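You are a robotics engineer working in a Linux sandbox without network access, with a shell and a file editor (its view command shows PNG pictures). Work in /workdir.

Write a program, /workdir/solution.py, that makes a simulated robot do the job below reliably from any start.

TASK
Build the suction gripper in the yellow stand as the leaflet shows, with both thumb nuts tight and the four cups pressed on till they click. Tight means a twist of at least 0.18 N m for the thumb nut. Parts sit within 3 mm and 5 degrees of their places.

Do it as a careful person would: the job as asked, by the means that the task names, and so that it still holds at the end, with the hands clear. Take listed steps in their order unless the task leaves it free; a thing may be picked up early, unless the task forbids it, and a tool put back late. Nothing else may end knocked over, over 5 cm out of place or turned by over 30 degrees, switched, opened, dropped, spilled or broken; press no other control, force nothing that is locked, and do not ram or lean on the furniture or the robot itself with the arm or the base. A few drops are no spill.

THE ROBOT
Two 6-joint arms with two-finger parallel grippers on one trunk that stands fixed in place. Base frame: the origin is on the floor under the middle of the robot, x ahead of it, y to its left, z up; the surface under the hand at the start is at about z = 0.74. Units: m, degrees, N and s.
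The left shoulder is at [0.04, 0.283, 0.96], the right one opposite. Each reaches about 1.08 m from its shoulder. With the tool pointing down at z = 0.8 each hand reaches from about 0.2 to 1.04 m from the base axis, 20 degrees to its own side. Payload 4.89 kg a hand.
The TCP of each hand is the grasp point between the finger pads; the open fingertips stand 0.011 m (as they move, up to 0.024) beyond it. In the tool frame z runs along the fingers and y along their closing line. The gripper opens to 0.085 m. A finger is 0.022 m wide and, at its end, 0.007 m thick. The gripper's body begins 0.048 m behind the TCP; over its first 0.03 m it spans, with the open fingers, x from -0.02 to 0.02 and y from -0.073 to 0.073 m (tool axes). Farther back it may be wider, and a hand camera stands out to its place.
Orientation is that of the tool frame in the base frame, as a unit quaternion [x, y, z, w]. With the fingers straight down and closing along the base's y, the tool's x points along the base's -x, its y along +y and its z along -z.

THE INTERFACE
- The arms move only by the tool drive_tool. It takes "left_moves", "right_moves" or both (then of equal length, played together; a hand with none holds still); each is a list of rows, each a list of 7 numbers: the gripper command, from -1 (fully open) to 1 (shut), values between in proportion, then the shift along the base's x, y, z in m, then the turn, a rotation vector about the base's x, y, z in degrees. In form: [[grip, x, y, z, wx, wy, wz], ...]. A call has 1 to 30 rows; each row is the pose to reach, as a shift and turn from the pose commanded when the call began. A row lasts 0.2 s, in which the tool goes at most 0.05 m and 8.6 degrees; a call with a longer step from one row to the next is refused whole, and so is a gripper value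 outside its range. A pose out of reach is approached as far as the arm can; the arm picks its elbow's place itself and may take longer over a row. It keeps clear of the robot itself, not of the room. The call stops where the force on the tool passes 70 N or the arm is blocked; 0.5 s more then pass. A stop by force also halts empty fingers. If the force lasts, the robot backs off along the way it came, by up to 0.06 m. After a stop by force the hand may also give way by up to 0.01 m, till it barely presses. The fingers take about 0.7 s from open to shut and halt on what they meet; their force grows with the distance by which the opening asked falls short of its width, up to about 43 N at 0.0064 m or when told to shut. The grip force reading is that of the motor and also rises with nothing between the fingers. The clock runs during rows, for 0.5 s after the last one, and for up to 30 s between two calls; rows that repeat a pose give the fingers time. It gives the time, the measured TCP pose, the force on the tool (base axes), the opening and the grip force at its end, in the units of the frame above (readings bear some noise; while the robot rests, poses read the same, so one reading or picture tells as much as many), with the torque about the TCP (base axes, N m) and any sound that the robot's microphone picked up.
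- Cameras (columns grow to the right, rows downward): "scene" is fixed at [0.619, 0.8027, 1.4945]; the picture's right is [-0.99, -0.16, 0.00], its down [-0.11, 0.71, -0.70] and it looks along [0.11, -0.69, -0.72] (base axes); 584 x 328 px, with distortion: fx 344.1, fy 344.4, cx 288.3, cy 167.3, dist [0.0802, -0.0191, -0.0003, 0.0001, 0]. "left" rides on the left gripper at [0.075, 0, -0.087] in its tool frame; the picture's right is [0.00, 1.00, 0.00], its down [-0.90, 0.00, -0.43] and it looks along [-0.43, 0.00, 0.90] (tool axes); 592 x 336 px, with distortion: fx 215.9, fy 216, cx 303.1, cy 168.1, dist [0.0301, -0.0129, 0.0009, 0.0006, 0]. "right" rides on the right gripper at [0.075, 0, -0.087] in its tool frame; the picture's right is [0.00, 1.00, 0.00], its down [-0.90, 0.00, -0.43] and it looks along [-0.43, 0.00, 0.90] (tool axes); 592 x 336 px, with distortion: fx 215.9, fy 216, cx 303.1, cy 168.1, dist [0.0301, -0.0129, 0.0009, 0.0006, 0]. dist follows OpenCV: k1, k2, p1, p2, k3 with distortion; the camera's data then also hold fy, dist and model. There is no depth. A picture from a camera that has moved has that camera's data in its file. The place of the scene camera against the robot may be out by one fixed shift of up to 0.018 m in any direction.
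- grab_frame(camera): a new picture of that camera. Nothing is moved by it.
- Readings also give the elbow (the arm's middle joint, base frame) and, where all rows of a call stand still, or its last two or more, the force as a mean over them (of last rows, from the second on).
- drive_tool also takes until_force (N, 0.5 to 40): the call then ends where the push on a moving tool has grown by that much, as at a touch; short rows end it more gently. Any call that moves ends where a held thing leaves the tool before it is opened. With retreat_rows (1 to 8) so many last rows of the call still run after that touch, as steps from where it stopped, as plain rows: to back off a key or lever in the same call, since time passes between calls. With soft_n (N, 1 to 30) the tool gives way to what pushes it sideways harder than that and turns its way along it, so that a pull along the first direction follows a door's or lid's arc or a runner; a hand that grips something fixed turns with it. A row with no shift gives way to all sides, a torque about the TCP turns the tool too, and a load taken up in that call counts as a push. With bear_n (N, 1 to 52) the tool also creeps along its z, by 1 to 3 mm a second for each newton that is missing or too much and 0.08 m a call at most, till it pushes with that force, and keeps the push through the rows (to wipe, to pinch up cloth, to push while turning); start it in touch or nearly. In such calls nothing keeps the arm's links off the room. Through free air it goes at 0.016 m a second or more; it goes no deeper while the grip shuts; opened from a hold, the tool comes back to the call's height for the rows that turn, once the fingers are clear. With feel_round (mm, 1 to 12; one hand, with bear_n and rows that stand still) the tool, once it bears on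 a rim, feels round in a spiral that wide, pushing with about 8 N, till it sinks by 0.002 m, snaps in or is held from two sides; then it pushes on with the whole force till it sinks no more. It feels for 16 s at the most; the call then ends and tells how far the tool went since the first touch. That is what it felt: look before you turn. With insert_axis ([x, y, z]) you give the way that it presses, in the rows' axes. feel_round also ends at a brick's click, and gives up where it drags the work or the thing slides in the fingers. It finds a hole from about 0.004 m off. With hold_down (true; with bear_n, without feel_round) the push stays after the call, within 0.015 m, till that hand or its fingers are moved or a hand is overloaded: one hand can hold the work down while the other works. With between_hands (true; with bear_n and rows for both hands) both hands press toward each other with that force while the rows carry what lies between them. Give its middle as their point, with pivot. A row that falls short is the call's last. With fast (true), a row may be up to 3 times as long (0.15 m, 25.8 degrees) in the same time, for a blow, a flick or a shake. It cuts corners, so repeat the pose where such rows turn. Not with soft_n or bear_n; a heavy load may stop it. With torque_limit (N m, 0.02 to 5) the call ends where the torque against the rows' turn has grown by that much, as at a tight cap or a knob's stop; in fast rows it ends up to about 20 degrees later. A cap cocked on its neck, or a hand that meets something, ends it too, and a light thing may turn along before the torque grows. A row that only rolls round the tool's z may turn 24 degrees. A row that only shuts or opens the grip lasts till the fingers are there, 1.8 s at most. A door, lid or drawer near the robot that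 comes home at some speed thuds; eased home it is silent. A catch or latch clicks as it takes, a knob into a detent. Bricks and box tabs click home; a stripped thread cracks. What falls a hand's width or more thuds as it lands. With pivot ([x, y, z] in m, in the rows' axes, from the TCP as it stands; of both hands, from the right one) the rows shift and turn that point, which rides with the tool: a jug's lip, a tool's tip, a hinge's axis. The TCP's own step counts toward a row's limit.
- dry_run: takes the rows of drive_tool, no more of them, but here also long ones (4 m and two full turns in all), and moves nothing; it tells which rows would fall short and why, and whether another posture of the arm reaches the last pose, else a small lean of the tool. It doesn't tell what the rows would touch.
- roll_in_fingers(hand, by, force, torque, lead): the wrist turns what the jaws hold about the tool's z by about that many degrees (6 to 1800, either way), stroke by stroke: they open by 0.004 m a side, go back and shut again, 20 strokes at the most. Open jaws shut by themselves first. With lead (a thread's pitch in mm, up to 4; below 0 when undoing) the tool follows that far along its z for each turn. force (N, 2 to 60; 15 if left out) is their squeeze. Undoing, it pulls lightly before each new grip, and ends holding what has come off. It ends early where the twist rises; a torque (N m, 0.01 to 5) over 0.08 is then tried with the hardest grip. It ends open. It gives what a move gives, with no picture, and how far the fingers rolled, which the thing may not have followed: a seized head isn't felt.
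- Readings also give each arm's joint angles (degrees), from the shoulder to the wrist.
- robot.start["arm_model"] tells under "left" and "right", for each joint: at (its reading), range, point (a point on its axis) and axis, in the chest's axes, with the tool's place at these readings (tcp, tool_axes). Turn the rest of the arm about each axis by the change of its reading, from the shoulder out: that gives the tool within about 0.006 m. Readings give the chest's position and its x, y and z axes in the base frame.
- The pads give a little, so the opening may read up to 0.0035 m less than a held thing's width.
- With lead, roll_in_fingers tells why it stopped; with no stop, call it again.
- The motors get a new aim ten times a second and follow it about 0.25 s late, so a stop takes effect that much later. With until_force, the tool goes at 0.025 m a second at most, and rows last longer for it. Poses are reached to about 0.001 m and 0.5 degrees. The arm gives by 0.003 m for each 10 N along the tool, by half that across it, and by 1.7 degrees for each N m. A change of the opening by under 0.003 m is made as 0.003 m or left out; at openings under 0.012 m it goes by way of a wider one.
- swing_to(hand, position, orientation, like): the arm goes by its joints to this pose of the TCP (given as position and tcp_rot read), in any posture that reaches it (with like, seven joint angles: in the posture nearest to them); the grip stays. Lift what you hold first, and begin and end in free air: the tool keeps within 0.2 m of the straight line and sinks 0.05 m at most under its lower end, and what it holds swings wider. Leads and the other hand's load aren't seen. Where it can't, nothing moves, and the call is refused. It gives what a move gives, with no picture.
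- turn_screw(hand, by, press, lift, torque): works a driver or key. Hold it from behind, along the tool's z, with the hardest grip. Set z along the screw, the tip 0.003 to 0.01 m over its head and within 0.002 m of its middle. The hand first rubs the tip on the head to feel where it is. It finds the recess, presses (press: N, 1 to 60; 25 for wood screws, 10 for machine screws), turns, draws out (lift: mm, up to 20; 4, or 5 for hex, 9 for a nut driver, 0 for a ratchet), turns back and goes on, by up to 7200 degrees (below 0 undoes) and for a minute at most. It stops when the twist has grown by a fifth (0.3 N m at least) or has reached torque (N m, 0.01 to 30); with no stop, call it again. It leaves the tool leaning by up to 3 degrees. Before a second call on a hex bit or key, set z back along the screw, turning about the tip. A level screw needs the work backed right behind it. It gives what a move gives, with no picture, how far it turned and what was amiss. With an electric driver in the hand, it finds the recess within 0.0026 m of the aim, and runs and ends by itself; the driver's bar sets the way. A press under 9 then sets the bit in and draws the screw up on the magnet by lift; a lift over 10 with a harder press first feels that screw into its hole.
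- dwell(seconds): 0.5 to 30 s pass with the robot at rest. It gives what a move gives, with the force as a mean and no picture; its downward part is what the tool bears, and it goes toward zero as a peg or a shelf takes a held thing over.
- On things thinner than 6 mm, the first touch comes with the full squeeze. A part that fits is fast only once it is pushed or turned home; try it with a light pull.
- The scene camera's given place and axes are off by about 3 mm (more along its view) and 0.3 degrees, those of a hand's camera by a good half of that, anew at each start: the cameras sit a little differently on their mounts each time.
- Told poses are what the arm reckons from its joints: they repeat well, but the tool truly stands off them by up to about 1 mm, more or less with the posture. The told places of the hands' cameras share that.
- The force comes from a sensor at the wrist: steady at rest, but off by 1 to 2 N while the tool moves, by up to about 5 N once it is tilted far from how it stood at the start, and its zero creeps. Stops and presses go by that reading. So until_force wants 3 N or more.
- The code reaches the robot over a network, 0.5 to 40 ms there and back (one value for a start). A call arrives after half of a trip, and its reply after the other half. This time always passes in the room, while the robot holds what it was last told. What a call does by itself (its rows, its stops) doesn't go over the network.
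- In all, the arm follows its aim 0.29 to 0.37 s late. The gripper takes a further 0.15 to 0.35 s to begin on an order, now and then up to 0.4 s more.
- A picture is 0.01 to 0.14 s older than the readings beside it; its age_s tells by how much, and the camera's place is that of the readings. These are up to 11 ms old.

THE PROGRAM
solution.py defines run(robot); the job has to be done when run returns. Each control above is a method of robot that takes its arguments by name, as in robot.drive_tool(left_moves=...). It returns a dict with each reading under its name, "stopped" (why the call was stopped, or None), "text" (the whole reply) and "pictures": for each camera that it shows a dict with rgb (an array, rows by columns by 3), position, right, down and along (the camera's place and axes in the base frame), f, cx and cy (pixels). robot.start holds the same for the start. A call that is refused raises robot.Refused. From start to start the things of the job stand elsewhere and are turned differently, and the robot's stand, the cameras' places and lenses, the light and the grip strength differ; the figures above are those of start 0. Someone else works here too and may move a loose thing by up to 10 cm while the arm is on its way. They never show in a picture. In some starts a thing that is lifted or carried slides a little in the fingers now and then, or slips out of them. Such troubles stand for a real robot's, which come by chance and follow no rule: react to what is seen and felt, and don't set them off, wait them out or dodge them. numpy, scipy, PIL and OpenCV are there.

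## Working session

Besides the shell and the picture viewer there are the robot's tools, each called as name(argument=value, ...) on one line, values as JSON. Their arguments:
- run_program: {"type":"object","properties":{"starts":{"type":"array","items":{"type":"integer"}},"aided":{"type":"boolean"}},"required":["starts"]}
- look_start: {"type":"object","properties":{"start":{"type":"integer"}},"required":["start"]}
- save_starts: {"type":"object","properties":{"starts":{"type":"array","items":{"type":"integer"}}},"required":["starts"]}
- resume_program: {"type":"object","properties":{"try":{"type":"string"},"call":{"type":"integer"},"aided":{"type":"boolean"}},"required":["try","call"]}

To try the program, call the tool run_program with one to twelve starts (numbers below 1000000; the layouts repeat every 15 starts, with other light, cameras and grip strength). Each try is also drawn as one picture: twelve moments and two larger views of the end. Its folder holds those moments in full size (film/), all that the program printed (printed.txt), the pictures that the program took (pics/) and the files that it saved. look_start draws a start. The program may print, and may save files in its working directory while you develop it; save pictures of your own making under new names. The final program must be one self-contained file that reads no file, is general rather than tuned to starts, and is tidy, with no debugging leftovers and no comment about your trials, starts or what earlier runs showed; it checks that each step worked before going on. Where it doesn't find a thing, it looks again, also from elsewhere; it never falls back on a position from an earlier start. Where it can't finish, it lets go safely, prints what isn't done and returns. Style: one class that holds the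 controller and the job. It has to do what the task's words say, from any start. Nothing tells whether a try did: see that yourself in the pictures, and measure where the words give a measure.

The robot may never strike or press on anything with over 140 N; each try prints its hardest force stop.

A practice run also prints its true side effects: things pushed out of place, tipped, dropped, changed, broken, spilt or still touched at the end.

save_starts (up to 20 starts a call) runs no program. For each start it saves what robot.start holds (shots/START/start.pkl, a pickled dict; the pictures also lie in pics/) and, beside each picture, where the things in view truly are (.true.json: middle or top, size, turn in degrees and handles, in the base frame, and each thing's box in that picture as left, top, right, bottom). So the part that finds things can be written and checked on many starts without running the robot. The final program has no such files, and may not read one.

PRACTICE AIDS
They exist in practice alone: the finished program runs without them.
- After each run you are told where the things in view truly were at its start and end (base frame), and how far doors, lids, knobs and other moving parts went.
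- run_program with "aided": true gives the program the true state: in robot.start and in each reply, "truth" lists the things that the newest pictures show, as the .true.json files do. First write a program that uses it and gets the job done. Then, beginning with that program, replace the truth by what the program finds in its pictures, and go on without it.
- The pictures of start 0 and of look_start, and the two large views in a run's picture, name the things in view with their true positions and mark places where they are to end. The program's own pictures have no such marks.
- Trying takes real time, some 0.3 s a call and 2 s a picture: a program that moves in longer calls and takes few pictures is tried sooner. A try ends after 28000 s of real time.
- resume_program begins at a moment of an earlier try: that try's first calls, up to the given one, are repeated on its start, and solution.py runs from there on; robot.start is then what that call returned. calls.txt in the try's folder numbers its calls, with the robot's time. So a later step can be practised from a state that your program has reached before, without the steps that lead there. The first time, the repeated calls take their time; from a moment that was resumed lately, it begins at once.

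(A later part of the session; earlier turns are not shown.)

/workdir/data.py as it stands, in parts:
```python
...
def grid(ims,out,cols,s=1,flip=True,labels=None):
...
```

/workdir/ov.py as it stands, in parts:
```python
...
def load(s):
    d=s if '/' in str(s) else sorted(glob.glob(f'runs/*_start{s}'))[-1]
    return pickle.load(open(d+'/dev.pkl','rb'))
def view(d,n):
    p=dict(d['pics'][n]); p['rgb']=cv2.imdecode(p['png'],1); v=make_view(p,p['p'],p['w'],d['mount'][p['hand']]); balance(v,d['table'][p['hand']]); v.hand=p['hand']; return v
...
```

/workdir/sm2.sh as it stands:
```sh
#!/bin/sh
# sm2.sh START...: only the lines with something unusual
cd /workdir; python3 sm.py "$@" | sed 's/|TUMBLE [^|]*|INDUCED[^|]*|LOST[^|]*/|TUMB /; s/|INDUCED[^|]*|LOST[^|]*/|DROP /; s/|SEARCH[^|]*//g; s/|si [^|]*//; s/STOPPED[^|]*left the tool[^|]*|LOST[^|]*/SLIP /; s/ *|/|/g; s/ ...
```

run_program(starts=[300,301,302,303,304,305,306,307,308,309,310,311])

```text
start 300: the program ran to its end; ended at 912 s after 348 calls; force stops 0; side effects: none; picture: runs/039_start300/film.png
truly, at the start (base frame, m): ejector housing middle [0.906, 0.318, 0.777], turned 86.0 degrees; ejector cartridge middle [0.963, 0.034, 0.759], turned 144.0 degrees; ejector cartridge middle [0.721, -0.079, 0.759], turned 118.0 degrees; silencer middle [0.987, -0.103, 0.759], turned -165.0 degrees; gasket middle [0.783, 0.418, 0.756], turned -96.0 degrees; cup bar middle [0.717, 0.091, 0.756], turned 89.0 degrees; bronze strainer middle [0.789, -0.291, 0.75], turned 144.0 degrees; bronze strainer middle [0.939, 0.159, 0.75], turned 27.0 degrees; bronze strainer middle [0.679, -0.147, 0.75], turned 10.0 degrees; bronze strainer middle [0.867, -0.044, 0.75], turned 15.0 degrees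; thumb nut middle [0.904, 0.486, 0.753], turned -138.0 degrees; thumb nut middle [1.008, 0.217, 0.753], turned 132.0 degrees; bellows cup middle [0.638, 0.125, 0.76], turned 144.0 degrees; bellows cup middle [0.656, -0.066, 0.76], turned -85.0 degrees; bellows cup middle [0.787, -0.083, 0.76], turned 50.0 degrees; bellows cup middle [0.764, -0.188, 0.76], turned -42.0 degrees
truly, at the end (base frame, m): ejector housing middle [0.85, 0.11, 0.789], turned 90.0 degrees; gasket middle [0.85, 0.109, 0.794], turned -90.0 degrees; cup bar middle [0.85, 0.109, 0.812], turned 90.0 degrees; bronze strainer middle [0.851, 0.007, 0.83], turned -125.0 degrees; bronze strainer middle [0.85, 0.075, 0.83], turned -6.0 degrees; thumb nut middle [0.85, 0.178, 0.827], turned -170.0 degrees; thumb nut middle [0.85, 0.042, 0.827], turned 107.0 degrees; bellows cup middle [0.85, 0.211, 0.839], turned 125.0 degrees; bellows cup middle [0.85, 0.143, 0.839], turned -89.0 degrees; bellows cup middle [0.85, 0.075, 0.839], turned 50.0 degrees; bellows cup middle [0.851, 0.007, 0.839], turned -73.0 degrees; gasket rest middle [0.784, 0.418, 0.747], turned -96.0 degrees; orange plug middle [0.695, 0.702, 0.747], turned 171.0 degrees; black plug middle [0.765, 0.697, 0.747], turned 171.0 degrees; green plug middle [0.66, 0.772, 0.747], turned 171.0 degrees

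start 301: the program ran to its end; ended at 931 s after 393 calls; force stops 0; side effects: none; picture: runs/039_start301/film.png
truly, at the start (base frame, m): ejector housing middle [0.916, 0.337, 0.777], turned 105.0 degrees; ejector cartridge middle [0.69, -0.36, 0.759], turned 7.0 degrees; ejector cartridge middle [0.895, -0.241, 0.764], turned -2.0 degrees; silencer middle [0.732, -0.133, 0.759], turned 72.0 degrees; gasket middle [0.766, 0.291, 0.756], turned -111.0 degrees; cup bar middle [0.668, 0.1, 0.756], turned -89.0 degrees; bronze strainer middle [0.88, 0.202, 0.75], turned -56.0 degrees; bronze strainer middle [0.867, 0.066, 0.758], turned -33.0 degrees; bronze strainer middle [0.934, -0.069, 0.75], turned 147.0 degrees; bronze strainer middle [0.987, -0.145, 0.75], turned 87.0 degrees; thumb nut middle [0.676, 0.302, 0.753], turned -131.0 degrees; thumb nut middle [0.996, 0.125, 0.753], turned 133.0 degrees; bellows cup middle [0.715, -0.289, 0.76], turned -24.0 degrees; bellows cup middle [0.68, -0.102, 0.76], turned -176.0 degrees; bellows cup middle [1.0, -0.051, 0.76], turned 98.0 degrees; bellows cup middle [0.675, -0.228, 0.76], turned 178.0 degrees
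truly, at the end (base frame, m): ejector housing middle [0.85, 0.059, 0.789], turned 90.0 degrees; gasket middle [0.85, 0.059, 0.794], turned -90.0 degrees; cup bar middle [0.85, 0.06, 0.812], turned -90.0 degrees; bronze strainer middle [0.85, 0.094, 0.83], turned -26.0 degrees; bronze strainer middle [0.85, 0.026, 0.83], turned -147.0 degrees; bronze strainer middle [0.849, -0.042, 0.83], turned 162.0 degrees; thumb nut middle [0.85, 0.127, 0.827], turned -160.0 degrees; thumb nut middle [0.85, -0.009, 0.827], turned 118.0 degrees; bellows cup middle [0.849, -0.042, 0.839], turned 4.0 degrees; bellows cup middle [0.85, 0.094, 0.839], turned -175.0 degrees; bellows cup middle [0.85, 0.162, 0.839], turned 42.0 degrees; bellows cup middle [0.85, 0.026, 0.839], turned 125.0 degrees; gasket rest middle [0.767, 0.29, 0.747], turned -111.0 degrees

start 302: the program ran to its end; ended at 1033 s after 450 calls; force stops 0; side effects: none; picture: runs/039_start302/film.png
truly, at the start (base frame, m): ejector housing middle [0.948, 0.313, 0.777], turned -74.0 degrees; ejector cartridge middle [0.692, -0.26, 0.759], turned -122.0 degrees; ejector cartridge middle [0.797, -0.244, 0.759], turned 44.0 degrees; silencer middle [1.013, -0.002, 0.759], turned -12.0 degrees; gasket middle [0.808, 0.263, 0.756], turned -99.0 degrees; cup bar middle [0.713, 0.042, 0.756], turned -90.0 degrees; bronze strainer middle [0.944, 0.033, 0.75], turned -40.0 degrees; bronze strainer middle [1.042, -0.291, 0.75], turned -93.0 degrees; bronze strainer middle [0.765, -0.079, 0.75], turned -51.0 degrees; bronze strainer middle [0.915, -0.148, 0.75], turned -104.0 degrees; thumb nut middle [0.669, 0.272, 0.753], turned 6.0 degrees; thumb nut middle [0.724, 0.201, 0.753], turned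 23.0 degrees; bellows cup middle [0.78, -0.39, 0.76], turned 55.0 degrees; bellows cup middle [0.775, 0.0, 0.76], turned 87.0 degrees; bellows cup middle [0.641, 0.055, 0.76], turned -176.0 degrees; bellows cup middle [0.786, -0.185, 0.76], turned 84.0 degrees
truly, at the end (base frame, m): ejector housing middle [0.85, 0.01, 0.789], turned -90.0 degrees; gasket middle [0.85, 0.011, 0.794], turned -90.0 degrees; cup bar middle [0.85, 0.011, 0.812], turned -90.0 degrees; bronze strainer middle [0.849, 0.113, 0.83], turned 36.0 degrees; bronze strainer middle [0.85, -0.092, 0.83], turned 177.0 degrees; bronze strainer middle [0.849, 0.045, 0.83], turned -96.0 degrees; bronze strainer middle [0.85, -0.023, 0.83], turned -103.0 degrees; thumb nut middle [0.85, -0.058, 0.827], turned 28.0 degrees; thumb nut middle [0.85, 0.078, 0.827], turned -8.0 degrees; bellows cup middle [0.85, -0.091, 0.839], turned 114.0 degrees; bellows cup middle [0.849, 0.045, 0.839], turned 41.0 degrees; bellows cup middle [0.849, 0.113, 0.839], turned 159.0 degrees; bellows cup middle [0.85, -0.023, 0.839], turned -125.0 degrees; orange plug middle [0.695, 0.602, 0.747], turned 171.0 degrees; green plug middle [0.66, 0.672, 0.747], turned 171.0 degrees; black plug middle [0.765, 0.597, 0.747], turned 171.0 degrees

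start 303: the program ran to its end; ended at 891 s after 369 calls; force stops 0; side effects: none; picture: runs/039_start303/film.png
truly, at the start (base frame, m): ejector housing middle [0.952, 0.283, 0.777], turned 92.0 degrees; ejector cartridge middle [0.778, -0.382, 0.759], turned 139.0 degrees; ejector cartridge middle [0.702, -0.325, 0.759], turned -61.0 degrees; silencer middle [0.77, 0.06, 0.759], turned -70.0 degrees; gasket middle [0.764, 0.305, 0.756], turned -84.0 degrees; cup bar middle [0.692, 0.018, 0.756], turned -81.0 degrees; bronze strainer middle [0.947, -0.066, 0.75], turned 99.0 degrees; bronze strainer middle [0.707, -0.267, 0.75], turned -98.0 degrees; bronze strainer middle [0.844, 0.03, 0.758], turned 120.0 degrees; bronze strainer middle [0.782, -0.245, 0.75], turned 125.0 degrees; thumb nut middle [0.657, 0.299, 0.753], turned -109.0 degrees; thumb nut middle [0.685, 0.193, 0.753], turned -80.0 degrees; bellows cup middle [1.017, -0.221, 0.76], turned -23.0 degrees; bellows cup middle [0.942, -0.126, 0.76], turned 121.0 degrees; bellows cup middle [0.776, -0.183, 0.76], turned 101.0 degrees; bellows cup middle [0.666, -0.209, 0.76], turned 176.0 degrees
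truly, at the end (base frame, m): ejector housing middle [0.85, 0.009, 0.789], turned 90.0 degrees; gasket middle [0.85, 0.01, 0.794], turned -90.0 degrees; cup bar middle [0.85, 0.01, 0.812], turned -90.0 degrees; bronze strainer middle [0.85, 0.044, 0.83], turned 159.0 degrees; bronze strainer middle [0.851, -0.091, 0.83], turned -24.0 degrees; bronze strainer middle [0.85, 0.112, 0.83], turned 51.0 degrees; bronze strainer middle [0.851, -0.024, 0.83], turned 170.0 degrees; thumb nut middle [0.85, 0.077, 0.827], turned -135.0 degrees; thumb nut middle [0.85, -0.059, 0.827], turned -108.0 degrees; bellows cup middle [0.85, -0.092, 0.839], turned 24.0 degrees; bellows cup middle [0.85, 0.112, 0.839], turned -167.0 degrees; bellows cup middle [0.85, 0.044, 0.839], turned 54.0 degrees; bellows cup middle [0.85, -0.024, 0.839], turned -110.0 degrees; gasket rest middle [0.764, 0.305, 0.747], turned -84.0 degrees

start 304: the program ran to its end; ended at 895 s after 363 calls; force stops 0; side effects: none; picture: runs/039_start304/film.png
truly, at the start (base frame, m): ejector housing middle [0.961, 0.437, 0.777], turned 41.0 degrees; ejector cartridge middle [0.959, 0.08, 0.759], turned 87.0 degrees; ejector cartridge middle [0.787, -0.281, 0.759], turned -19.0 degrees; silencer middle [0.652, -0.07, 0.759], turned -143.0 degrees; gasket middle [0.815, 0.325, 0.756], turned -90.0 degrees; cup bar middle [0.739, 0.114, 0.756], turned -83.0 degrees; bronze strainer middle [0.722, -0.319, 0.75], turned -126.0 degrees; bronze strainer middle [0.688, -0.262, 0.75], turned 158.0 degrees; bronze strainer middle [0.724, -0.182, 0.75], turned -100.0 degrees; bronze strainer middle [0.826, -0.352, 0.75], turned -160.0 degrees; thumb nut middle [0.938, 0.2, 0.753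], turned 59.0 degrees; thumb nut middle [0.689, 0.34, 0.753], turned 132.0 degrees; bellows cup middle [0.912, 0.097, 0.76], turned -94.0 degrees; bellows cup middle [0.861, -0.09, 0.76], turned -15.0 degrees; bellows cup middle [0.67, -0.182, 0.76], turned 40.0 degrees; bellows cup middle [0.791, -0.128, 0.76], turned 16.0 degrees
truly, at the end (base frame, m): ejector housing middle [0.85, 0.059, 0.789], turned -90.0 degrees; gasket middle [0.85, 0.06, 0.794], turned -90.0 degrees; cup bar middle [0.851, 0.06, 0.812], turned -90.0 degrees; bronze strainer middle [0.85, 0.026, 0.83], turned -36.0 degrees; bronze strainer middle [0.851, 0.094, 0.83], turned 112.0 degrees; bronze strainer middle [0.85, -0.042, 0.83], turned -70.0 degrees; thumb nut middle [0.85, -0.009, 0.827], turned 39.0 degrees; thumb nut middle [0.85, 0.127, 0.827], turned 105.0 degrees; bellows cup middle [0.851, 0.162, 0.839], turned -19.0 degrees; bellows cup middle [0.851, 0.094, 0.839], turned -32.0 degrees; bellows cup middle [0.85, -0.042, 0.839], turned 100.0 degrees; bellows cup middle [0.851, 0.026, 0.839], turned -17.0 degrees; gasket rest middle [0.816, 0.325, 0.747], turned -90.0 degrees; black plug middle [0.765, 0.647, 0.747], turned 171.0 degrees

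start 305: the program ran to its end; ended at 863 s after 358 calls; force stops 0; side effects: none; picture: runs/039_start305/film.png
truly, at the start (base frame, m): ejector housing middle [0.957, 0.294, 0.777], turned 13.0 degrees; ejector cartridge middle [0.788, -0.274, 0.759], turned -158.0 degrees; ejector cartridge middle [0.696, -0.39, 0.759], turned -18.0 degrees; silencer middle [0.981, -0.344, 0.759], turned 0.0 degrees; gasket middle [0.794, 0.246, 0.756], turned -74.0 degrees; cup bar middle [0.699, 0.042, 0.756], turned -88.0 degrees; bronze strainer middle [0.763, 0.113, 0.75], turned 129.0 degrees; bronze strainer middle [0.831, -0.146, 0.75], turned -25.0 degrees; bronze strainer middle [0.869, -0.389, 0.75], turned -130.0 degrees; bronze strainer middle [0.753, -0.116, 0.75], turned 77.0 degrees; thumb nut middle [0.657, 0.264, 0.753], turned 106.0 degrees; thumb nut middle [0.905, 0.113, 0.753], turned 142.0 degrees; bellows cup middle [0.663, -0.247, 0.76], turned 136.0 degrees; bellows cup middle [0.951, -0.117, 0.76], turned -80.0 degrees; bellows cup middle [0.977, -0.047, 0.76], turned -140.0 degrees; bellows cup middle [0.738, -0.3, 0.76], turned 109.0 degrees
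truly, at the end (base frame, m): ejector housing middle [0.85, 0.01, 0.789], turned -90.0 degrees; gasket middle [0.85, 0.01, 0.794], turned -90.0 degrees; cup bar middle [0.85, 0.011, 0.812], turned -90.0 degrees; bronze strainer middle [0.849, 0.113, 0.83], turned 69.0 degrees; bronze strainer middle [0.85, 0.044, 0.83], turned 47.0 degrees; thumb nut middle [0.85, 0.078, 0.827], turned 79.0 degrees; thumb nut middle [0.85, -0.058, 0.827], turned 91.0 degrees; bellows cup middle [0.85, -0.023, 0.839], turned 164.0 degrees; bellows cup middle [0.85, 0.045, 0.839], turned -20.0 degrees; bellows cup middle [0.849, 0.113, 0.839], turned -105.0 degrees; bellows cup middle [0.851, -0.091, 0.839], turned 123.0 degrees; gasket rest middle [0.793, 0.246, 0.747], turned -74.0 degrees; yellow plug middle [0.8, 0.678, 0.747], turned 171.0 degrees

start 306: the program ran to its end; ended at 1005 s after 438 calls; force stops 0; side effects: none; picture: runs/039_start306/film.png
truly, at the start (base frame, m): ejector housing middle [0.949, 0.35, 0.777], turned 83.0 degrees; ejector cartridge middle [0.975, -0.262, 0.759], turned 69.0 degrees; ejector cartridge middle [0.747, -0.049, 0.759], turned 168.0 degrees; silencer middle [0.707, -0.196, 0.759], turned 105.0 degrees; gasket middle [0.755, 0.23, 0.756], turned -75.0 degrees; cup bar middle [0.68, 0.001, 0.756], turned -90.0 degrees; bronze strainer middle [0.683, -0.319, 0.75], turned -107.0 degrees; bronze strainer middle [0.86, 0.05, 0.758], turned -11.0 degrees; bronze strainer middle [0.786, -0.257, 0.75], turned 110.0 degrees; bronze strainer middle [0.766, -0.34, 0.75], turned -32.0 degrees; thumb nut middle [0.71, 0.358, 0.753], turned 13.0 degrees; thumb nut middle [1.007, 0.146, 0.753], turned 54.0 degrees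; bellows cup middle [0.76, 0.102, 0.76], turned -75.0 degrees; bellows cup middle [0.85, -0.409, 0.76], turned -147.0 degrees; bellows cup middle [0.943, 0.064, 0.76], turned 146.0 degrees; bellows cup middle [0.946, -0.11, 0.76], turned 58.0 degrees
truly, at the end (base frame, m): ejector housing middle [0.85, 0.01, 0.789], turned -90.0 degrees; gasket middle [0.85, 0.009, 0.794], turned -90.0 degrees; cup bar middle [0.85, 0.009, 0.812], turned -90.0 degrees; bronze strainer middle [0.85, -0.024, 0.83], turned -12.0 degrees; bronze strainer middle [0.85, 0.111, 0.83], turned -101.0 degrees; bronze strainer middle [0.85, 0.043, 0.83], turned 64.0 degrees; bronze strainer middle [0.85, -0.092, 0.83], turned 29.0 degrees; thumb nut middle [0.85, 0.078, 0.827], turned -16.0 degrees; thumb nut middle [0.85, -0.058, 0.827], turned 25.0 degrees; bellows cup middle [0.85, 0.111, 0.839], turned -15.0 degrees; bellows cup middle [0.85, -0.093, 0.839], turned -89.0 degrees; bellows cup middle [0.85, 0.043, 0.839], turned 77.0 degrees; bellows cup middle [0.85, -0.025, 0.839], turned 102.0 degrees; gasket rest middle [0.755, 0.23, 0.747], turned -75.0 degrees

start 307: the program ran to its end; ended at 945 s after 383 calls; force stops 0; side effects: none; picture: runs/039_start307/film.png
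truly, at the start (base frame, m): ejector housing middle [0.96, 0.266, 0.777], turned 88.0 degrees; ejector cartridge middle [0.72, -0.098, 0.759], turned 85.0 degrees; ejector cartridge middle [0.781, 0.092, 0.759], turned 54.0 degrees; silencer middle [0.944, 0.113, 0.759], turned -14.0 degrees; gasket middle [0.851, 0.438, 0.756], turned -70.0 degrees; cup bar middle [0.72, 0.153, 0.756], turned 92.0 degrees; bronze strainer middle [0.773, 0.133, 0.75], turned 40.0 degrees; bronze strainer middle [0.831, 0.191, 0.758], turned -92.0 degrees; bronze strainer middle [1.049, -0.155, 0.75], turned -105.0 degrees; bronze strainer middle [0.801, -0.006, 0.75], turned -99.0 degrees; thumb nut middle [0.748, 0.545, 0.753], turned -121.0 degrees; thumb nut middle [0.699, 0.343, 0.753], turned 108.0 degrees; bellows cup middle [0.728, -0.046, 0.76], turned -66.0 degrees; bellows cup middle [0.856, -0.252, 0.76], turned 16.0 degrees; bellows cup middle [0.94, 0.05, 0.76], turned 146.0 degrees; bellows cup middle [0.751, -0.183, 0.76], turned 163.0 degrees
truly, at the end (base frame, m): ejector housing middle [0.85, 0.16, 0.789], turned 90.0 degrees; gasket middle [0.849, 0.161, 0.794], turned -90.0 degrees; cup bar middle [0.85, 0.161, 0.812], turned 90.0 degrees; bronze strainer middle [0.85, 0.194, 0.83], turned -20.0 degrees; bronze strainer middle [0.849, 0.058, 0.83], turned -105.0 degrees; bronze strainer middle [0.849, 0.127, 0.83], turned -98.0 degrees; thumb nut middle [0.85, 0.228, 0.827], turned -164.0 degrees; thumb nut middle [0.85, 0.092, 0.827], turned 77.0 degrees; bellows cup middle [0.85, 0.195, 0.839], turned -60.0 degrees; bellows cup middle [0.849, 0.059, 0.839], turned 75.0 degrees; bellows cup middle [0.85, 0.263, 0.839], turned 90.0 degrees; bellows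 cup middle [0.849, 0.127, 0.839], turned 121.0 degrees; gasket rest middle [0.851, 0.438, 0.747], turned -70.0 degrees; medium green post middle [0.865, -0.592, 0.782], turned -90.0 degrees; orange plug middle [0.695, 0.753, 0.747], turned 171.0 degrees

start 308: the program ran to its end; ended at 949 s after 386 calls; force stops 0; side effects: none; picture: runs/039_start308/film.png
truly, at the start (base frame, m): ejector housing middle [0.911, 0.271, 0.777], turned -103.0 degrees; ejector cartridge middle [0.661, 0.016, 0.759], turned -67.0 degrees; ejector cartridge middle [0.812, -0.286, 0.759], turned 4.0 degrees; silencer middle [0.849, -0.15, 0.759], turned -153.0 degrees; gasket middle [0.815, 0.275, 0.756], turned -90.0 degrees; cup bar middle [0.71, 0.184, 0.756], turned -104.0 degrees; bronze strainer middle [0.944, -0.056, 0.75], turned 125.0 degrees; bronze strainer middle [0.966, 0.142, 0.75], turned 156.0 degrees; bronze strainer middle [0.992, -0.311, 0.75], turned 37.0 degrees; bronze strainer middle [0.829, -0.032, 0.758], turned -41.0 degrees; thumb nut middle [0.707, 0.396, 0.753], turned -6.0 degrees; thumb nut middle [1.007, 0.267, 0.753], turned -125.0 degrees; bellows cup middle [0.652, -0.258, 0.76], turned -47.0 degrees; bellows cup middle [0.782, -0.16, 0.76], turned -83.0 degrees; bellows cup middle [0.779, -0.379, 0.76], turned -170.0 degrees; bellows cup middle [0.759, -0.271, 0.76], turned 67.0 degrees
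truly, at the end (base frame, m): ejector housing middle [0.85, 0.01, 0.789], turned -90.0 degrees; gasket middle [0.85, 0.01, 0.794], turned -90.0 degrees; cup bar middle [0.85, 0.011, 0.812], turned -90.0 degrees; bronze strainer middle [0.85, 0.044, 0.83], turned 141.0 degrees; bronze strainer middle [0.85, 0.113, 0.83], turned -99.0 degrees; bronze strainer middle [0.851, -0.091, 0.83], turned -53.0 degrees; bronze strainer middle [0.85, -0.023, 0.83], turned -11.0 degrees; thumb nut middle [0.85, 0.078, 0.827], turned -39.0 degrees; thumb nut middle [0.85, -0.058, 0.827], turned -154.0 degrees; bellows cup middle [0.85, 0.045, 0.839], turned -90.0 degrees; bellows cup middle [0.849, 0.113, 0.839], turned -160.0 degrees; bellows cup middle [0.851, -0.091, 0.839], turned -97.0 degrees; bellows cup middle [0.85, -0.023, 0.839], turned 140.0 degrees; gasket rest middle [0.815, 0.275, 0.747], turned -90.0 degrees

start 309: the program ran to its end; ended at 853 s after 337 calls; force stops 0; side effects: none; picture: runs/039_start309/film.png
truly, at the start (base frame, m): ejector housing middle [0.998, 0.337, 0.777], turned -166.0 degrees; ejector cartridge middle [0.97, -0.099, 0.759], turned -154.0 degrees; ejector cartridge middle [0.731, -0.133, 0.759], turned -20.0 degrees; silencer middle [0.786, -0.303, 0.759], turned -110.0 degrees; gasket middle [0.844, 0.297, 0.756], turned -78.0 degrees; cup bar middle [0.668, 0.021, 0.756], turned -94.0 degrees; bronze strainer middle [0.774, 0.013, 0.75], turned -146.0 degrees; bronze strainer middle [0.873, -0.394, 0.75], turned 131.0 degrees; bronze strainer middle [0.993, -0.32, 0.75], turned -87.0 degrees; bronze strainer middle [0.783, -0.151, 0.75], turned 151.0 degrees; thumb nut middle [0.687, 0.244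, 0.753], turned -171.0 degrees; thumb nut middle [0.681, 0.197, 0.753], turned -6.0 degrees; bellows cup middle [0.914, -0.127, 0.76], turned 29.0 degrees; bellows cup middle [0.73, -0.224, 0.76], turned -10.0 degrees; bellows cup middle [0.947, -0.023, 0.76], turned 77.0 degrees; bellows cup middle [0.707, -0.294, 0.76], turned 23.0 degrees
truly, at the end (base frame, m): ejector housing middle [0.85, 0.009, 0.789], turned 90.0 degrees; gasket middle [0.849, 0.01, 0.794], turned -90.0 degrees; cup bar middle [0.85, 0.01, 0.812], turned -91.0 degrees; bronze strainer middle [0.852, 0.111, 0.83], turned 154.0 degrees; bronze strainer middle [0.851, -0.024, 0.83], turned 2.0 degrees; bronze strainer middle [0.851, 0.044, 0.83], turned 149.0 degrees; thumb nut middle [0.85, 0.077, 0.827], turned 130.0 degrees; thumb nut middle [0.85, -0.059, 0.827], turned -36.0 degrees; bellows cup middle [0.851, 0.044, 0.839], turned 103.0 degrees; bellows cup middle [0.85, -0.024, 0.839], turned 54.0 degrees; bellows cup middle [0.851, 0.112, 0.839], turned 18.0 degrees; bellows cup middle [0.849, -0.092, 0.839], turned 81.0 degrees; gasket rest middle [0.844, 0.297, 0.747], turned -78.0 degrees

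start 310: the program ran to its end; ended at 881 s after 374 calls; force stops 0; side effects: none; picture: runs/039_start310/film.png
truly, at the start (base frame, m): ejector housing middle [0.927, 0.458, 0.777], turned -87.0 degrees; ejector cartridge middle [0.737, -0.082, 0.759], turned 76.0 degrees; ejector cartridge middle [0.968, 0.234, 0.759], turned -142.0 degrees; silencer middle [0.965, 0.12, 0.759], turned 116.0 degrees; gasket middle [0.758, 0.454, 0.756], turned -112.0 degrees; cup bar middle [0.707, 0.205, 0.756], turned 74.0 degrees; bronze strainer middle [0.77, -0.187, 0.75], turned 11.0 degrees; bronze strainer middle [0.754, -0.155, 0.75], turned 97.0 degrees; bronze strainer middle [0.978, 0.07, 0.75], turned -93.0 degrees; bronze strainer middle [0.666, -0.119, 0.75], turned 128.0 degrees; thumb nut middle [1.056, 0.495, 0.753], turned 139.0 degrees; thumb nut middle [0.783, 0.632, 0.753], turned 77.0 degrees; bellows cup middle [0.665, 0.004, 0.76], turned 99.0 degrees; bellows cup middle [0.663, -0.067, 0.76], turned -52.0 degrees; bellows cup middle [0.758, 0.008, 0.76], turned 136.0 degrees; bellows cup middle [0.791, -0.073, 0.76], turned -75.0 degrees
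truly, at the end (base frame, m): ejector housing middle [0.85, 0.21, 0.789], turned -90.0 degrees; gasket middle [0.85, 0.21, 0.794], turned -90.0 degrees; cup bar middle [0.85, 0.21, 0.812], turned 90.0 degrees; bronze strainer middle [0.85, 0.108, 0.83], turned -34.0 degrees; bronze strainer middle [0.85, 0.176, 0.83], turned 67.0 degrees; thumb nut middle [0.85, 0.142, 0.827], turned 105.0 degrees; thumb nut middle [0.85, 0.278, 0.827], turned 47.0 degrees; bellows cup middle [0.85, 0.244, 0.839], turned 65.0 degrees; bellows cup middle [0.85, 0.176, 0.839], turned -52.0 degrees; bellows cup middle [0.851, 0.312, 0.839], turned 131.0 degrees; bellows cup middle [0.85, 0.108, 0.839], turned -90.0 degrees; gasket rest middle [0.758, 0.454, 0.747], turned -112.0 degrees; medium green post middle [0.865, -0.542, 0.782], turned -90.0 degrees; short red post middle [0.865, -0.608, 0.77], turned -90.0 degrees

start 311: the program ran to its end; ended at 923 s after 373 calls; force stops 0; side effects: none; picture: runs/039_start311/film.png
truly, at the start (base frame, m): ejector housing middle [0.97, 0.363, 0.777], turned 38.0 degrees; ejector cartridge middle [0.734, -0.283, 0.759], turned -171.0 degrees; ejector cartridge middle [0.976, -0.181, 0.759], turned -162.0 degrees; silencer middle [1.05, -0.286, 0.759], turned -51.0 degrees; gasket middle [0.822, 0.278, 0.756], turned -103.0 degrees; cup bar middle [0.723, 0.023, 0.756], turned -92.0 degrees; bronze strainer middle [0.662, -0.014, 0.75], turned 54.0 degrees; bronze strainer middle [0.73, -0.225, 0.75], turned 56.0 degrees; bronze strainer middle [0.869, -0.139, 0.75], turned -81.0 degrees; bronze strainer middle [0.655, -0.125, 0.75], turned -80.0 degrees; thumb nut middle [0.9, 0.127, 0.753], turned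 -140.0 degrees; thumb nut middle [0.701, 0.237, 0.753], turned -43.0 degrees; bellows cup middle [0.637, 0.14, 0.76], turned -103.0 degrees; bellows cup middle [0.805, -0.14, 0.76], turned -143.0 degrees; bellows cup middle [0.666, -0.291, 0.76], turned -148.0 degrees; bellows cup middle [0.956, -0.109, 0.76], turned -49.0 degrees
truly, at the end (base frame, m): ejector housing middle [0.85, 0.01, 0.789], turned -90.0 degrees; gasket middle [0.849, 0.011, 0.794], turned -90.0 degrees; cup bar middle [0.85, 0.011, 0.812], turned -90.0 degrees; bronze strainer middle [0.849, 0.112, 0.83], turned -7.0 degrees; bronze strainer middle [0.849, -0.023, 0.83], turned -81.0 degrees; bronze strainer middle [0.849, 0.044, 0.83], turned -81.0 degrees; thumb nut middle [0.85, -0.058, 0.827], turned -176.0 degrees; thumb nut middle [0.85, 0.078, 0.827], turned -69.0 degrees; bellows cup middle [0.849, 0.113, 0.839], turned -116.0 degrees; bellows cup middle [0.85, -0.023, 0.839], turned -89.0 degrees; bellows cup middle [0.85, -0.091, 0.839], turned -71.0 degrees; bellows cup middle [0.849, 0.045, 0.839], turned -19.0 degrees; gasket rest middle [0.823, 0.278, 0.747], turned -103.0 degrees
```

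```bash
cd /workdir; N=60 W=200 ./sm2.sh 300 301 302 303 304 305 306 307 308 309 310 311; for s in 300 301 302 303 304 305 306 307 308 309 310 311; do echo $s $(grep -c "torque asked" runs/039_start$s/log.txt) $(wc -c < runs/039_start$s/printed.txt); done; grep -h rolled runs/039_start300/log.txt | cut -c1-330
```

```text
039_start300
431 thumb nut l 0/20_0|hov 0.83|ih 0.82 -0.1|pd [0.0 0.2 -0.1]
039_start301
|@0.56 [0.895 -0.241 0.765] 0.00|@0.71 [0.987 -0.145 0.751] 0.00
56 aside stra l -15/0_0|hov 0.70|ih 0.42 -0.1|pd [-0.0 -0.6 -0.0]
442 thumb nut l -30/25_0|hov 0.77|ih 0.61 0.1|pd [-0.1 -0.1 0.0]
770 cup r 30/30_0|hov 0.88|ih 0.46 0.1|pd [-0.2 -0.2 0.0]
039_start302
62 silencer l -15/35_0|hov 0.87|ih 0.79 0.1|pd [0.1 -0.4 -0.0]
233 thumb nut L -15/0_0|hov 0.92|SLIP|@0.60 [0.780 0.262 0.753] 90
263 thumb nut ROUGH l -30/0_0|hov 0.72|pd [-0.3 -0.4 0.5]|@0.61 [0.751 0.129 0.753] 90
488 thumb nut l 60/-60_0|hov 0.40|ih 0.79 0.4|pd [-0.1 0.3 -1.8]
846 cup L -75/0_0|hov 0.00|@0.86 [0.765 -0.035 0.760] 0.00
907 cup R 75/0_0|hov 0.84|SLIP|@0.77 [0.790 -0.201 0.758] 84
943 cup r -0/30_0|hov 0.83|ih 0.33 0.2|pd [0.5 0.2 1.5]
039_start303
|@0.65 [0.947 -0.066 0.751] 0.00|@0.57 [0.707 -0.267 0.751] 0.00|@0.54 [0.782 -0.245 0.751] 0.00
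55 aside stra l -15/0_0|hov 0.71|SLIP|@0.68 [0.845 0.033 0.759] 0.00
85 aside stra l -15/0_0|hov 0.76|ih 0.51 -0.1|pd [-0.3 0.2 -0.2]
039_start304
35 housing L -90/20_0|hov 0.76|ih 0.64 [-0.1 -0.4 -0.8] [-0.0 0.0 -0.0]|pr [0.4 -0.4 5.3]|FELT [-0.6 0.7 3.2] NO|ih 0.59 [0.1 -1.3 -4.0] [-1.7 -0.1 -0.2]|pr [0.2 -0.0 -0.7]|sits 0.77 [0.3 -1.3 -1.6]
429 thumb nut l -15/5_0|hov 0.88|ih 0.60 -0.2|pd [-0.5 -0.4 -0.0]
039_start305
387 thumb nut l -0/0_0|hov 0.58|ih 0.66 -0.2|pd [-0.7 0.0 -0.1]
407 thumb nut R 16/0_0|hov 0.00|@0.66 [0.740 0.093 0.754] 0.00
039_start306
|@0.67 [0.766 -0.340 0.751] 0.00|@0.62 [0.786 -0.257 0.751] 0.00
55 aside stra l 0/0_0|hov 0.50|ih 0.49 0.2|pd [0.4 -0.6 0.5]
192 gasket L -90/0_0|hov 0.81|ih 0.78 [-0.1 0.0 -1.2] [0.4 0.0 -0.3]|pr [0.0 -0.2 34.1]|FELT [0.2 0.1 27.9] NO|ih 0.76 [0.0 0.2 6.4] [1.3 -0.0 0.6]|pr [-0.1 -0.5 33.5]|FELT [1.6 -2.3 5.8]|sits 0.71 [1
456 thumb nut l -15/20_0|hov 0.84|ih 0.65 0.2|pd [0.3 0.1 0.2]
788 cup L -75/0_0|hov 0.82|SLIP|@0.62 [0.782 0.106 0.758] 84
821 cup r 90/46_-0|hov 0.64|ih 0.35 -1.0|pd [-0.0 -0.1 -1.0]
846 cup l -105/-60_0|hov 0.79
854 cup l -105/-60_0|hov 0.81|ih 0.20 0.5|pd [-0.3 0.4 1.8]
039_start307
|@0.70 [1.048 -0.154 0.751] 0.00
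56 aside stra l -0/0_0|hov 0.00|@0.49 [0.826 0.136 0.754] 90
78 aside stra l 15/40_0|hov 0.57|ih 0.10 0.0|pd [-0.1 -0.3 0.2]
746 strainer r 15/30_0|hov 0.77|ih 0.62 0.2|pd [-0.0 0.1 0.2]
039_start308
|@0.64 [0.707 0.396 0.754] 0.00|@0.59 [0.945 -0.055 0.751] 0.00|@0.63 [0.992 -0.312 0.751] 0.00|@0.70 [0.967 0.142 0.751] 0.00
67 aside stra r 15/5_0|hov 0.71|ih 0.38 -0.4|pd [0.0 0.0 -0.3]
210 gasket L -90/0_0|hov 0.76|ih 0.77 [-0.0 0.1 -0.3] [0.5 -0.0 0.1]|pr [0.2 0.5 34.0]|FELT [-0.6 -1.2 12.1] NO|ih 0.70 [-0.0 -0.4 8.2] [-8.0 -0.0 0.4]|pr [-0.2 0.0 33.9]|FELT [-0.7 -3.0 8.9]|sits 0.6
482 thumb nut l -15/15_0|hov 0.73|ih 0.48 -0.2|pd [0.0 0.2 -0.2]
039_start309
|@0.74 [0.687 0.244 0.754] 0.00
039_start310
|@0.56 [0.666 -0.120 0.751] 0.00|@0.79 [0.978 0.070 0.751] 0.00|@0.58 [0.754 -0.156 0.751] 0.00
177 gasket L 90/0_0|hov 0.80|ih 0.80 [-0.2 -0.1 -1.0] [-0.5 -0.0 -0.1]|pr [-0.5 -0.7 33.6]|FELT [0.0 -0.8 28.1] NO|ih 0.78 [0.0 0.1 5.8] [-1.4 0.0 -0.2]|pr [0.5 0.6 32.8]|FELT [0.3 0.3 5.2]|sits 0.70 
442 thumb nut l -0/25_0|hov 0.64|ih 0.84 -0.1|pd [0.5 -0.1 0.0]
039_start311
|@0.69 [0.700 0.237 0.754] 0.00|@0.54 [0.730 -0.225 0.751] 0.00
98 silencer r 0/25_0|hov 0.66|ih 0.60 0.6|pd [0.2 -0.2 0.7]
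468 thumb nut l 15/-5_0|hov 0.52|ih 0.68 0.5|pd [0.4 0.4 0.6]
300 2 0
301 2 0
302 2 0
303 2 0
304 2 0
305 2 0
306 2 0
307 2 0
308 2 0
309 2 0
310 2 0
311 2 0
  325 rolled None [0.8 0.3 -3.0]
  391 rolled None [0.8 0.3 -5.1]
  428 rolled the twist at the wrist rose to the torque asked for [1.2 0.6 -5.3]
  540 rolled None [-0.1 -0.2 -3.0]
  605 rolled None [0.4 0.2 -5.2]
  643 rolled the twist at the wrist rose to the torque asked for [-0.1 0.7 -6.0]
```

View /workdir/runs/039_start306/film.png

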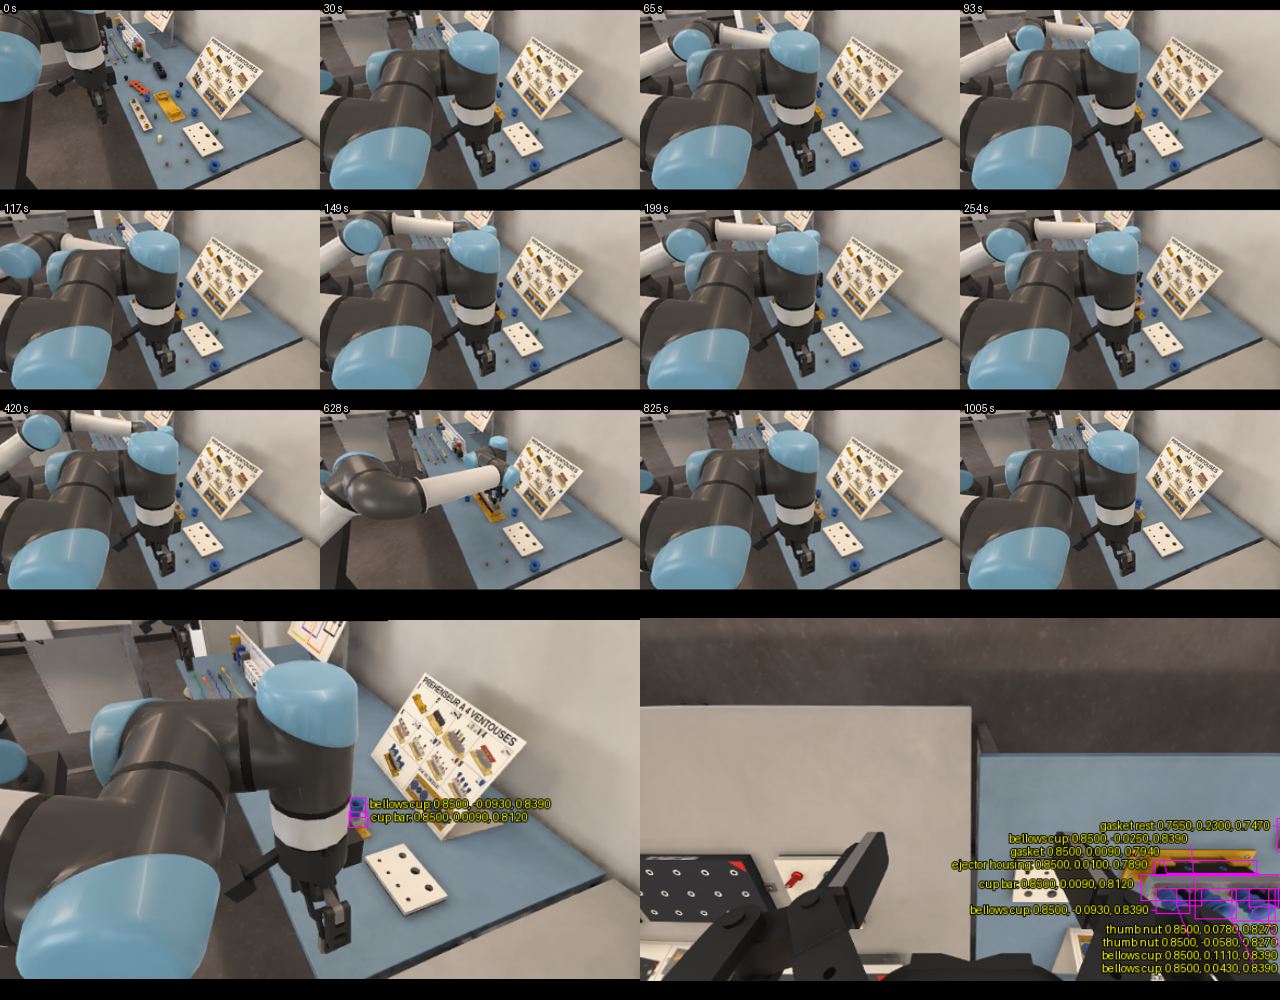

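```bash
cd /workdir && for s in runs/039_start3* runs/028_start*; do echo "== $s"; grep -v found $s/log.txt | awk '/PLAN gasket/{f=1} /PLAN cup bar/{f=0} f' | grep -E "sight|in hand|pressed|FELT|sits|grip" | sed 's/ *[0-9]* //; s/(.*) / /; s/: it sank.*//' | tr '\n' '|' | cut -c1-420; echo; done
```

```text
== runs/039_start300
sight 0.62 [-0.5 -1.3 0.3] [0.2 -0.0 0.1]|grip 46 14.2 [0.4 0.2 -0.6]|in hand 0.80 [-0.1 -0.1 -0.8] [-0.4 -0.0 0.0]|pressed [0.4 0.8 32.8]  False|FELT [-0.3 0.4 0.1]  True |sits 0.63 [-0.2 -0.7 1.6]|

== runs/039_start301
sight 0.56 [0.1 -1.1 0.3] [0.3 0.0 0.0]|grip 45.9 11.1 [0.1 -0.0 -0.0]|in hand 0.73 [0.1 0.0 -1.0] [-0.2 -0.0 -0.1]|pressed [-0.1 0.3 33.2]  False|FELT [0.1 0.6 -0.5]  True |sits 0.63 [-0.0 -0.4 0.9]|

== runs/039_start302
sight 0.75 [-0.1 1.1 0.3] [-0.2 -0.0 -0.0]|grip 46 10.9 [0.5 -0.3 0.3]|in hand 0.81 [-0.1 -0.0 -0.5] [0.4 0.0 -0.0]|pressed [-0.1 -0.2 0.3]  True|sits 0.74 [-0.2 0.0 0.3]|

== runs/039_start303
sight 0.66 [0.2 1.7 0.4] [-0.3 -0.0 0.1]|grip 46 11.6 [0.1 -0.1 -0.3]|in hand 0.79 [-0.1 0.0 0.6] [0.4 -0.0 -0.1]|pressed [0.2 -0.4 1.5]  True|sits 0.70 [0.4 0.2 0.7]|

== runs/039_start304
sight 0.64 [0.3 0.9 0.1] [-0.1 0.0 -0.0]|grip 46 13.7 [0.6 0.1 0.6]|in hand 0.78 [0.0 -0.1 0.2] [0.2 -0.0 0.0]|pressed [0.4 0.5 33.5]  False|FELT [-0.4 -0.1 -0.2]  True |sits 0.68 [-0.4 0.2 1.2]|

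== runs/039_start305
sight 0.65 [0.4 0.6 0.1] [-0.1 0.0 0.2]|grip 46 12.2 [0.1 0.2 0.0]|in hand 0.81 [-0.2 0.1 -0.0] [0.6 0.0 -0.1]|pressed [-0.3 0.5 0.3]  True|sits 0.63 [-0.4 1.6 2.2]|

== runs/039_start306
sight 0.68 [-0.3 1.4 0.4] [-0.3 -0.0 -0.3]|grip 46.1 11.4 [-0.1 -0.5 0.4]|in hand 0.78 [-0.1 0.0 -1.2] [0.4 0.0 -0.3]|pressed [0.0 -0.2 34.1]  False|FELT [0.2 0.1 27.9]  False |in hand 0.76 [0.0 0.2 6.4] [1.3 -0.0 0.6]|pressed [-0.1 -0.5 33.5]  False|FELT [1.6 -2.3 5.8]  True |sits 0.71 [1.1 -2.2 0.0]|

== runs/039_start307
sight 0.62 [-0.5 1.1 0.1] [-0.1 -0.0 0.0]|grip 46 8.50 [0.0 0.6 0.2]|in hand 0.71 [0.1 -0.1 0.8] [0.1 -0.0 -0.0]|pressed [-0.0 -0.6 10.3]  True|sits 0.62 [-0.1 -0.1 0.1]|

== runs/039_start308
sight 0.67 [-0.7 1.4 0.3] [-0.2 -0.0 0.1]|grip 45.8 12.3 [0.2 0.3 -0.1]|in hand 0.77 [-0.0 0.1 -0.3] [0.5 -0.0 0.1]|pressed [0.2 0.5 34.0]  False|FELT [-0.6 -1.2 12.1]  False |in hand 0.70 [-0.0 -0.4 8.2] [-8.0 -0.0 0.4]|pressed [-0.2 0.0 33.9]  False|FELT [-0.7 -3.0 8.9]  True |sits 0.66 [-0.7 -2.3 -0.6]|

== runs/039_start309
sight 0.55 [-0.3 1.1 0.1] [-0.1 -0.0 0.0]|grip 46 11.7 [-0.3 0.4 0.4]|in hand 0.81 [0.1 -0.0 0.5] [0.2 0.0 -0.0]|pressed [-0.2 -0.7 0.1]  True|sits 0.71 [-0.1 0.9 0.8]|

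== runs/039_start310
sight 0.66 [-0.3 -1.2 0.2] [0.2 -0.0 0.1]|grip 46 11.3 [0.0 0.2 -0.3]|in hand 0.80 [-0.2 -0.1 -1.0] [-0.5 -0.0 -0.1]|pressed [-0.5 -0.7 33.6]  False|FELT [0.0 -0.8 28.1]  False |in hand 0.78 [0.0 0.1 5.8] [-1.4 0.0 -0.2]|pressed [0.5 0.6 32.8]  False|FELT [0.3 0.3 5.2]  True |sits 0.70 [-0.0 -0.7 1.1]|

== runs/039_start311
sight 0.45 [-0.5 1.6 0.0] [-0.0 -0.0 -0.2]|grip 46 19.4 [0.6 -0.1 -0.1]|in hand 0.76 [-0.3 -0.0 0.2] [-0.0 0.0 0.1]|pressed [-0.1 0.3 34.2]  False|FELT [1.0 -0.6 0.7]  True |sits 0.59 [0.8 -0.2 2.5]|

== runs/028_start200
sight 0.67 [0.2 1.3 0.4] [-0.3 -0.0 0.1]|grip 45.9 12 [-0.1 0.3 0.6]|in hand 0.78 [0.1 -0.1 -0.5] [0.6 -0.0 -0.2]|pressed [0.0 -0.2 -0.1]  True|sits 0.72 [-0.1 -0.1 0.6]|

== runs/028_start201
sight 0.65 [-0.1 0.8 -0.1] [-0.0 -0.1 0.0]|grip 46.1 12.1 [0.0 -0.3 -0.2]|sits 0.00 [-0.0 -0.2 2.5]|sits 0.00 [-0.7 -0.1 0.6]|grip 33.1 0.50 [0.5 -0.2 1.1]|grip 34 0.90 [0.1 0.3 -0.1]|grip 31.7 1.20 [-0.0 -0.1 0.8]|grip 34 1.00 [0.5 -0.8 0.3]|grip 33.7 0.80 [-0.0 0.1 1.2]|grip 33.7 0.70 [1.1 0.4 0.3]|grip 33.1 0.80 [0.2 0.2 1.1]|grip 33.7 0.20 [0.6 0.3 0.0]|grip 33.1 0.70 [0.3 0.1 -0.1]|grip 33.7 0.50 [0.3 -0.4 0.1]|

== runs/028_start202
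sight 0.61 [0.1 1.2 -0.0] [0.0 0.0 -0.1]|grip 46 7.30 [0.5 -0.2 0.3]|in hand 0.61 [-0.1 0.1 1.4] [0.4 -0.0 0.0]|pressed [0.3 -0.4 33.3]  False|FELT [0.4 -1.0 0.7]  True |sits 0.63 [0.0 -0.4 0.3]|

== runs/028_start203
sight 0.80 [-0.0 0.7 0.3] [-0.2 -0.0 -0.2]|grip 46.1 12.7 [0.4 0.2 0.0]|in hand 0.80 [0.1 0.0 0.4] [0.2 -0.0 -0.1]|pressed [-0.0 -0.1 0.7]  True|sits 0.70 [-0.1 0.0 0.6]|

== runs/028_start204
sight 0.58 [0.1 -1.2 0.3] [-0.2 -0.0 -0.2]|grip 46 14.5 [-0.5 -0.0 0.1]|in hand 0.76 [0.1 0.1 0.8] [0.3 0.0 0.0]|pressed [0.3 -0.4 33.1]  False|FELT [0.4 -3.2 1.3]  True |sits 0.71 [0.1 -2.7 0.3]|

== runs/028_start205
sight 0.73 [0.2 -0.7 0.2] [0.2 0.0 -0.0]|grip 46 12.4 [-0.0 0.2 0.1]|in hand 0.76 [0.1 -0.0 -1.3] [-0.3 -0.0 0.1]|pressed [0.3 0.4 34.0]  False|FELT [-0.5 1.1 -0.5]  True |sits 0.68 [-0.3 0.3 1.1]|

== runs/028_start206
sight 0.59 [-0.2 0.2 -0.0] [-0.1 -0.1 0.1]|grip 46.1 9.50 [0.3 0.1 -0.3]|in hand 0.75 [-0.2 -0.1 -0.4] [0.1 0.0 -0.1]|pressed [0.1 -0.5 0.3]  True|sits 0.56 [0.0 1.3 2.5]|

== runs/028_start207
sight 0.61 [0.4 -0.3 0.1] [-0.1 -0.0 -0.1]|grip 45.9 21.7 [0.1 0.0 0.3]|in hand 0.72 [0.3 0.1 1.4] [-0.0 0.0 0.1]|pressed [-0.3 -0.5 24.4]  False|FELT [-0.2 -1.7 1.6]  True |sits 0.65 [-0.4 -0.9 0.7]|
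```

```bash
cd /workdir && ls pics | head -50; ls | head -100 | tr '\n' ' '
```

```text
a.png
all_scene_a.png
all_scene_b.png
b.png
c.png
c0.png
c1.png
c2.png
c3.png
c4.png
ortho.png
s0.png
__pycache__ col.py cols.pkl data.py e1.py e10.py e11.py e12.py e13.py e14.py e15.py e16.py e2.py e3.py e4.py e5.py e6.py e7.py e8.py e9.py ed.py geo.py last.sh lg.sh lib.py mk.sh mounts.pkl obs.pkl ov.py pics pv.py res.py runs sheet.py shots sm.py sm2.sh solution.py src src_old1 src_old2 src_old3 src_old4 src_old5 start0 t1.py t10.py t11.py t12.py t13.py t14.py t15.py t16.py t17.py t18.py t19.py t2.py t20.py t21.py t22.py t23.py t24.py t25.py t26.py t27.py t28.py t29.py t3.py t30.py t31.py t32.py t33.py t34.py t35.py t36.py t37.py t38.py t39.py t4.py t40.py t41.py t42.py t43.py t44.py t45.py t46.py t5.py t6.py t7.py t8.py t9.py tests truth.py v1.py v2.py worlds.pkl x1.py xlib.py ylib.py 
```

```bash
cd /workdir && cat > t47.py <<'E'
from ov import *
# the leaflet as the hand cameras saw it, rectified roughly, for several layouts
ims=[]
for s in (300,304,307,310):
    d=load(s); st=next(f for k,f,b in d['pics'][-1]['things'] if k=='stand')
    best=None
    for n,p in enumerate(d['pics'][:8]):
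        if n in (2,6):
            v=view(d,n); im=np.clip(255*(v.rgb*np.float32([0.43,0.51,0.57]))**0.65,0,255).astype(np.uint8)[::-1,::-1]
            ims.append(cv2.resize(np.ascontiguousarray(im[:200,100:500]),None,fx=2,fy=2,interpolation=cv2.INTER_CUBIC))
grid(ims,'pics/a.png',2,flip=False)
E
python3 t47.py; cat sheet.py | head -20
```

```text
import cv2,numpy as np,sys,glob,os
def sheet(files,out,cols=2,s=1.5,crop=None,flip=True):
    a=[]
    for f in files:
        im=cv2.imread(f)
        if crop: im=im[crop[1]:crop[3],crop[0]:crop[2]]
        if flip and 'scene' not in f: im=im[::-1,::-1]
        im=cv2.resize(im,None,fx=s,fy=s,interpolation=cv2.INTER_CUBIC); cv2.putText(im,os.path.basename(f)[:-4],(4,18),0,0.6,(0,255,255),2); a.append(im)
    H=max(i.shape[0] for i in a);W=max(i.shape[1] for i in a)
    a=[cv2.copyMakeBorder(i,0,H-i.shape[0],0,W-i.shape[1],0) for i in a]
    while len(a)%cols: a.append(a[0]*0)
    cv2.imwrite(out,np.vstack([np.hstack(a[i:i+cols]) for i in range(0,len(a),cols)]))
```

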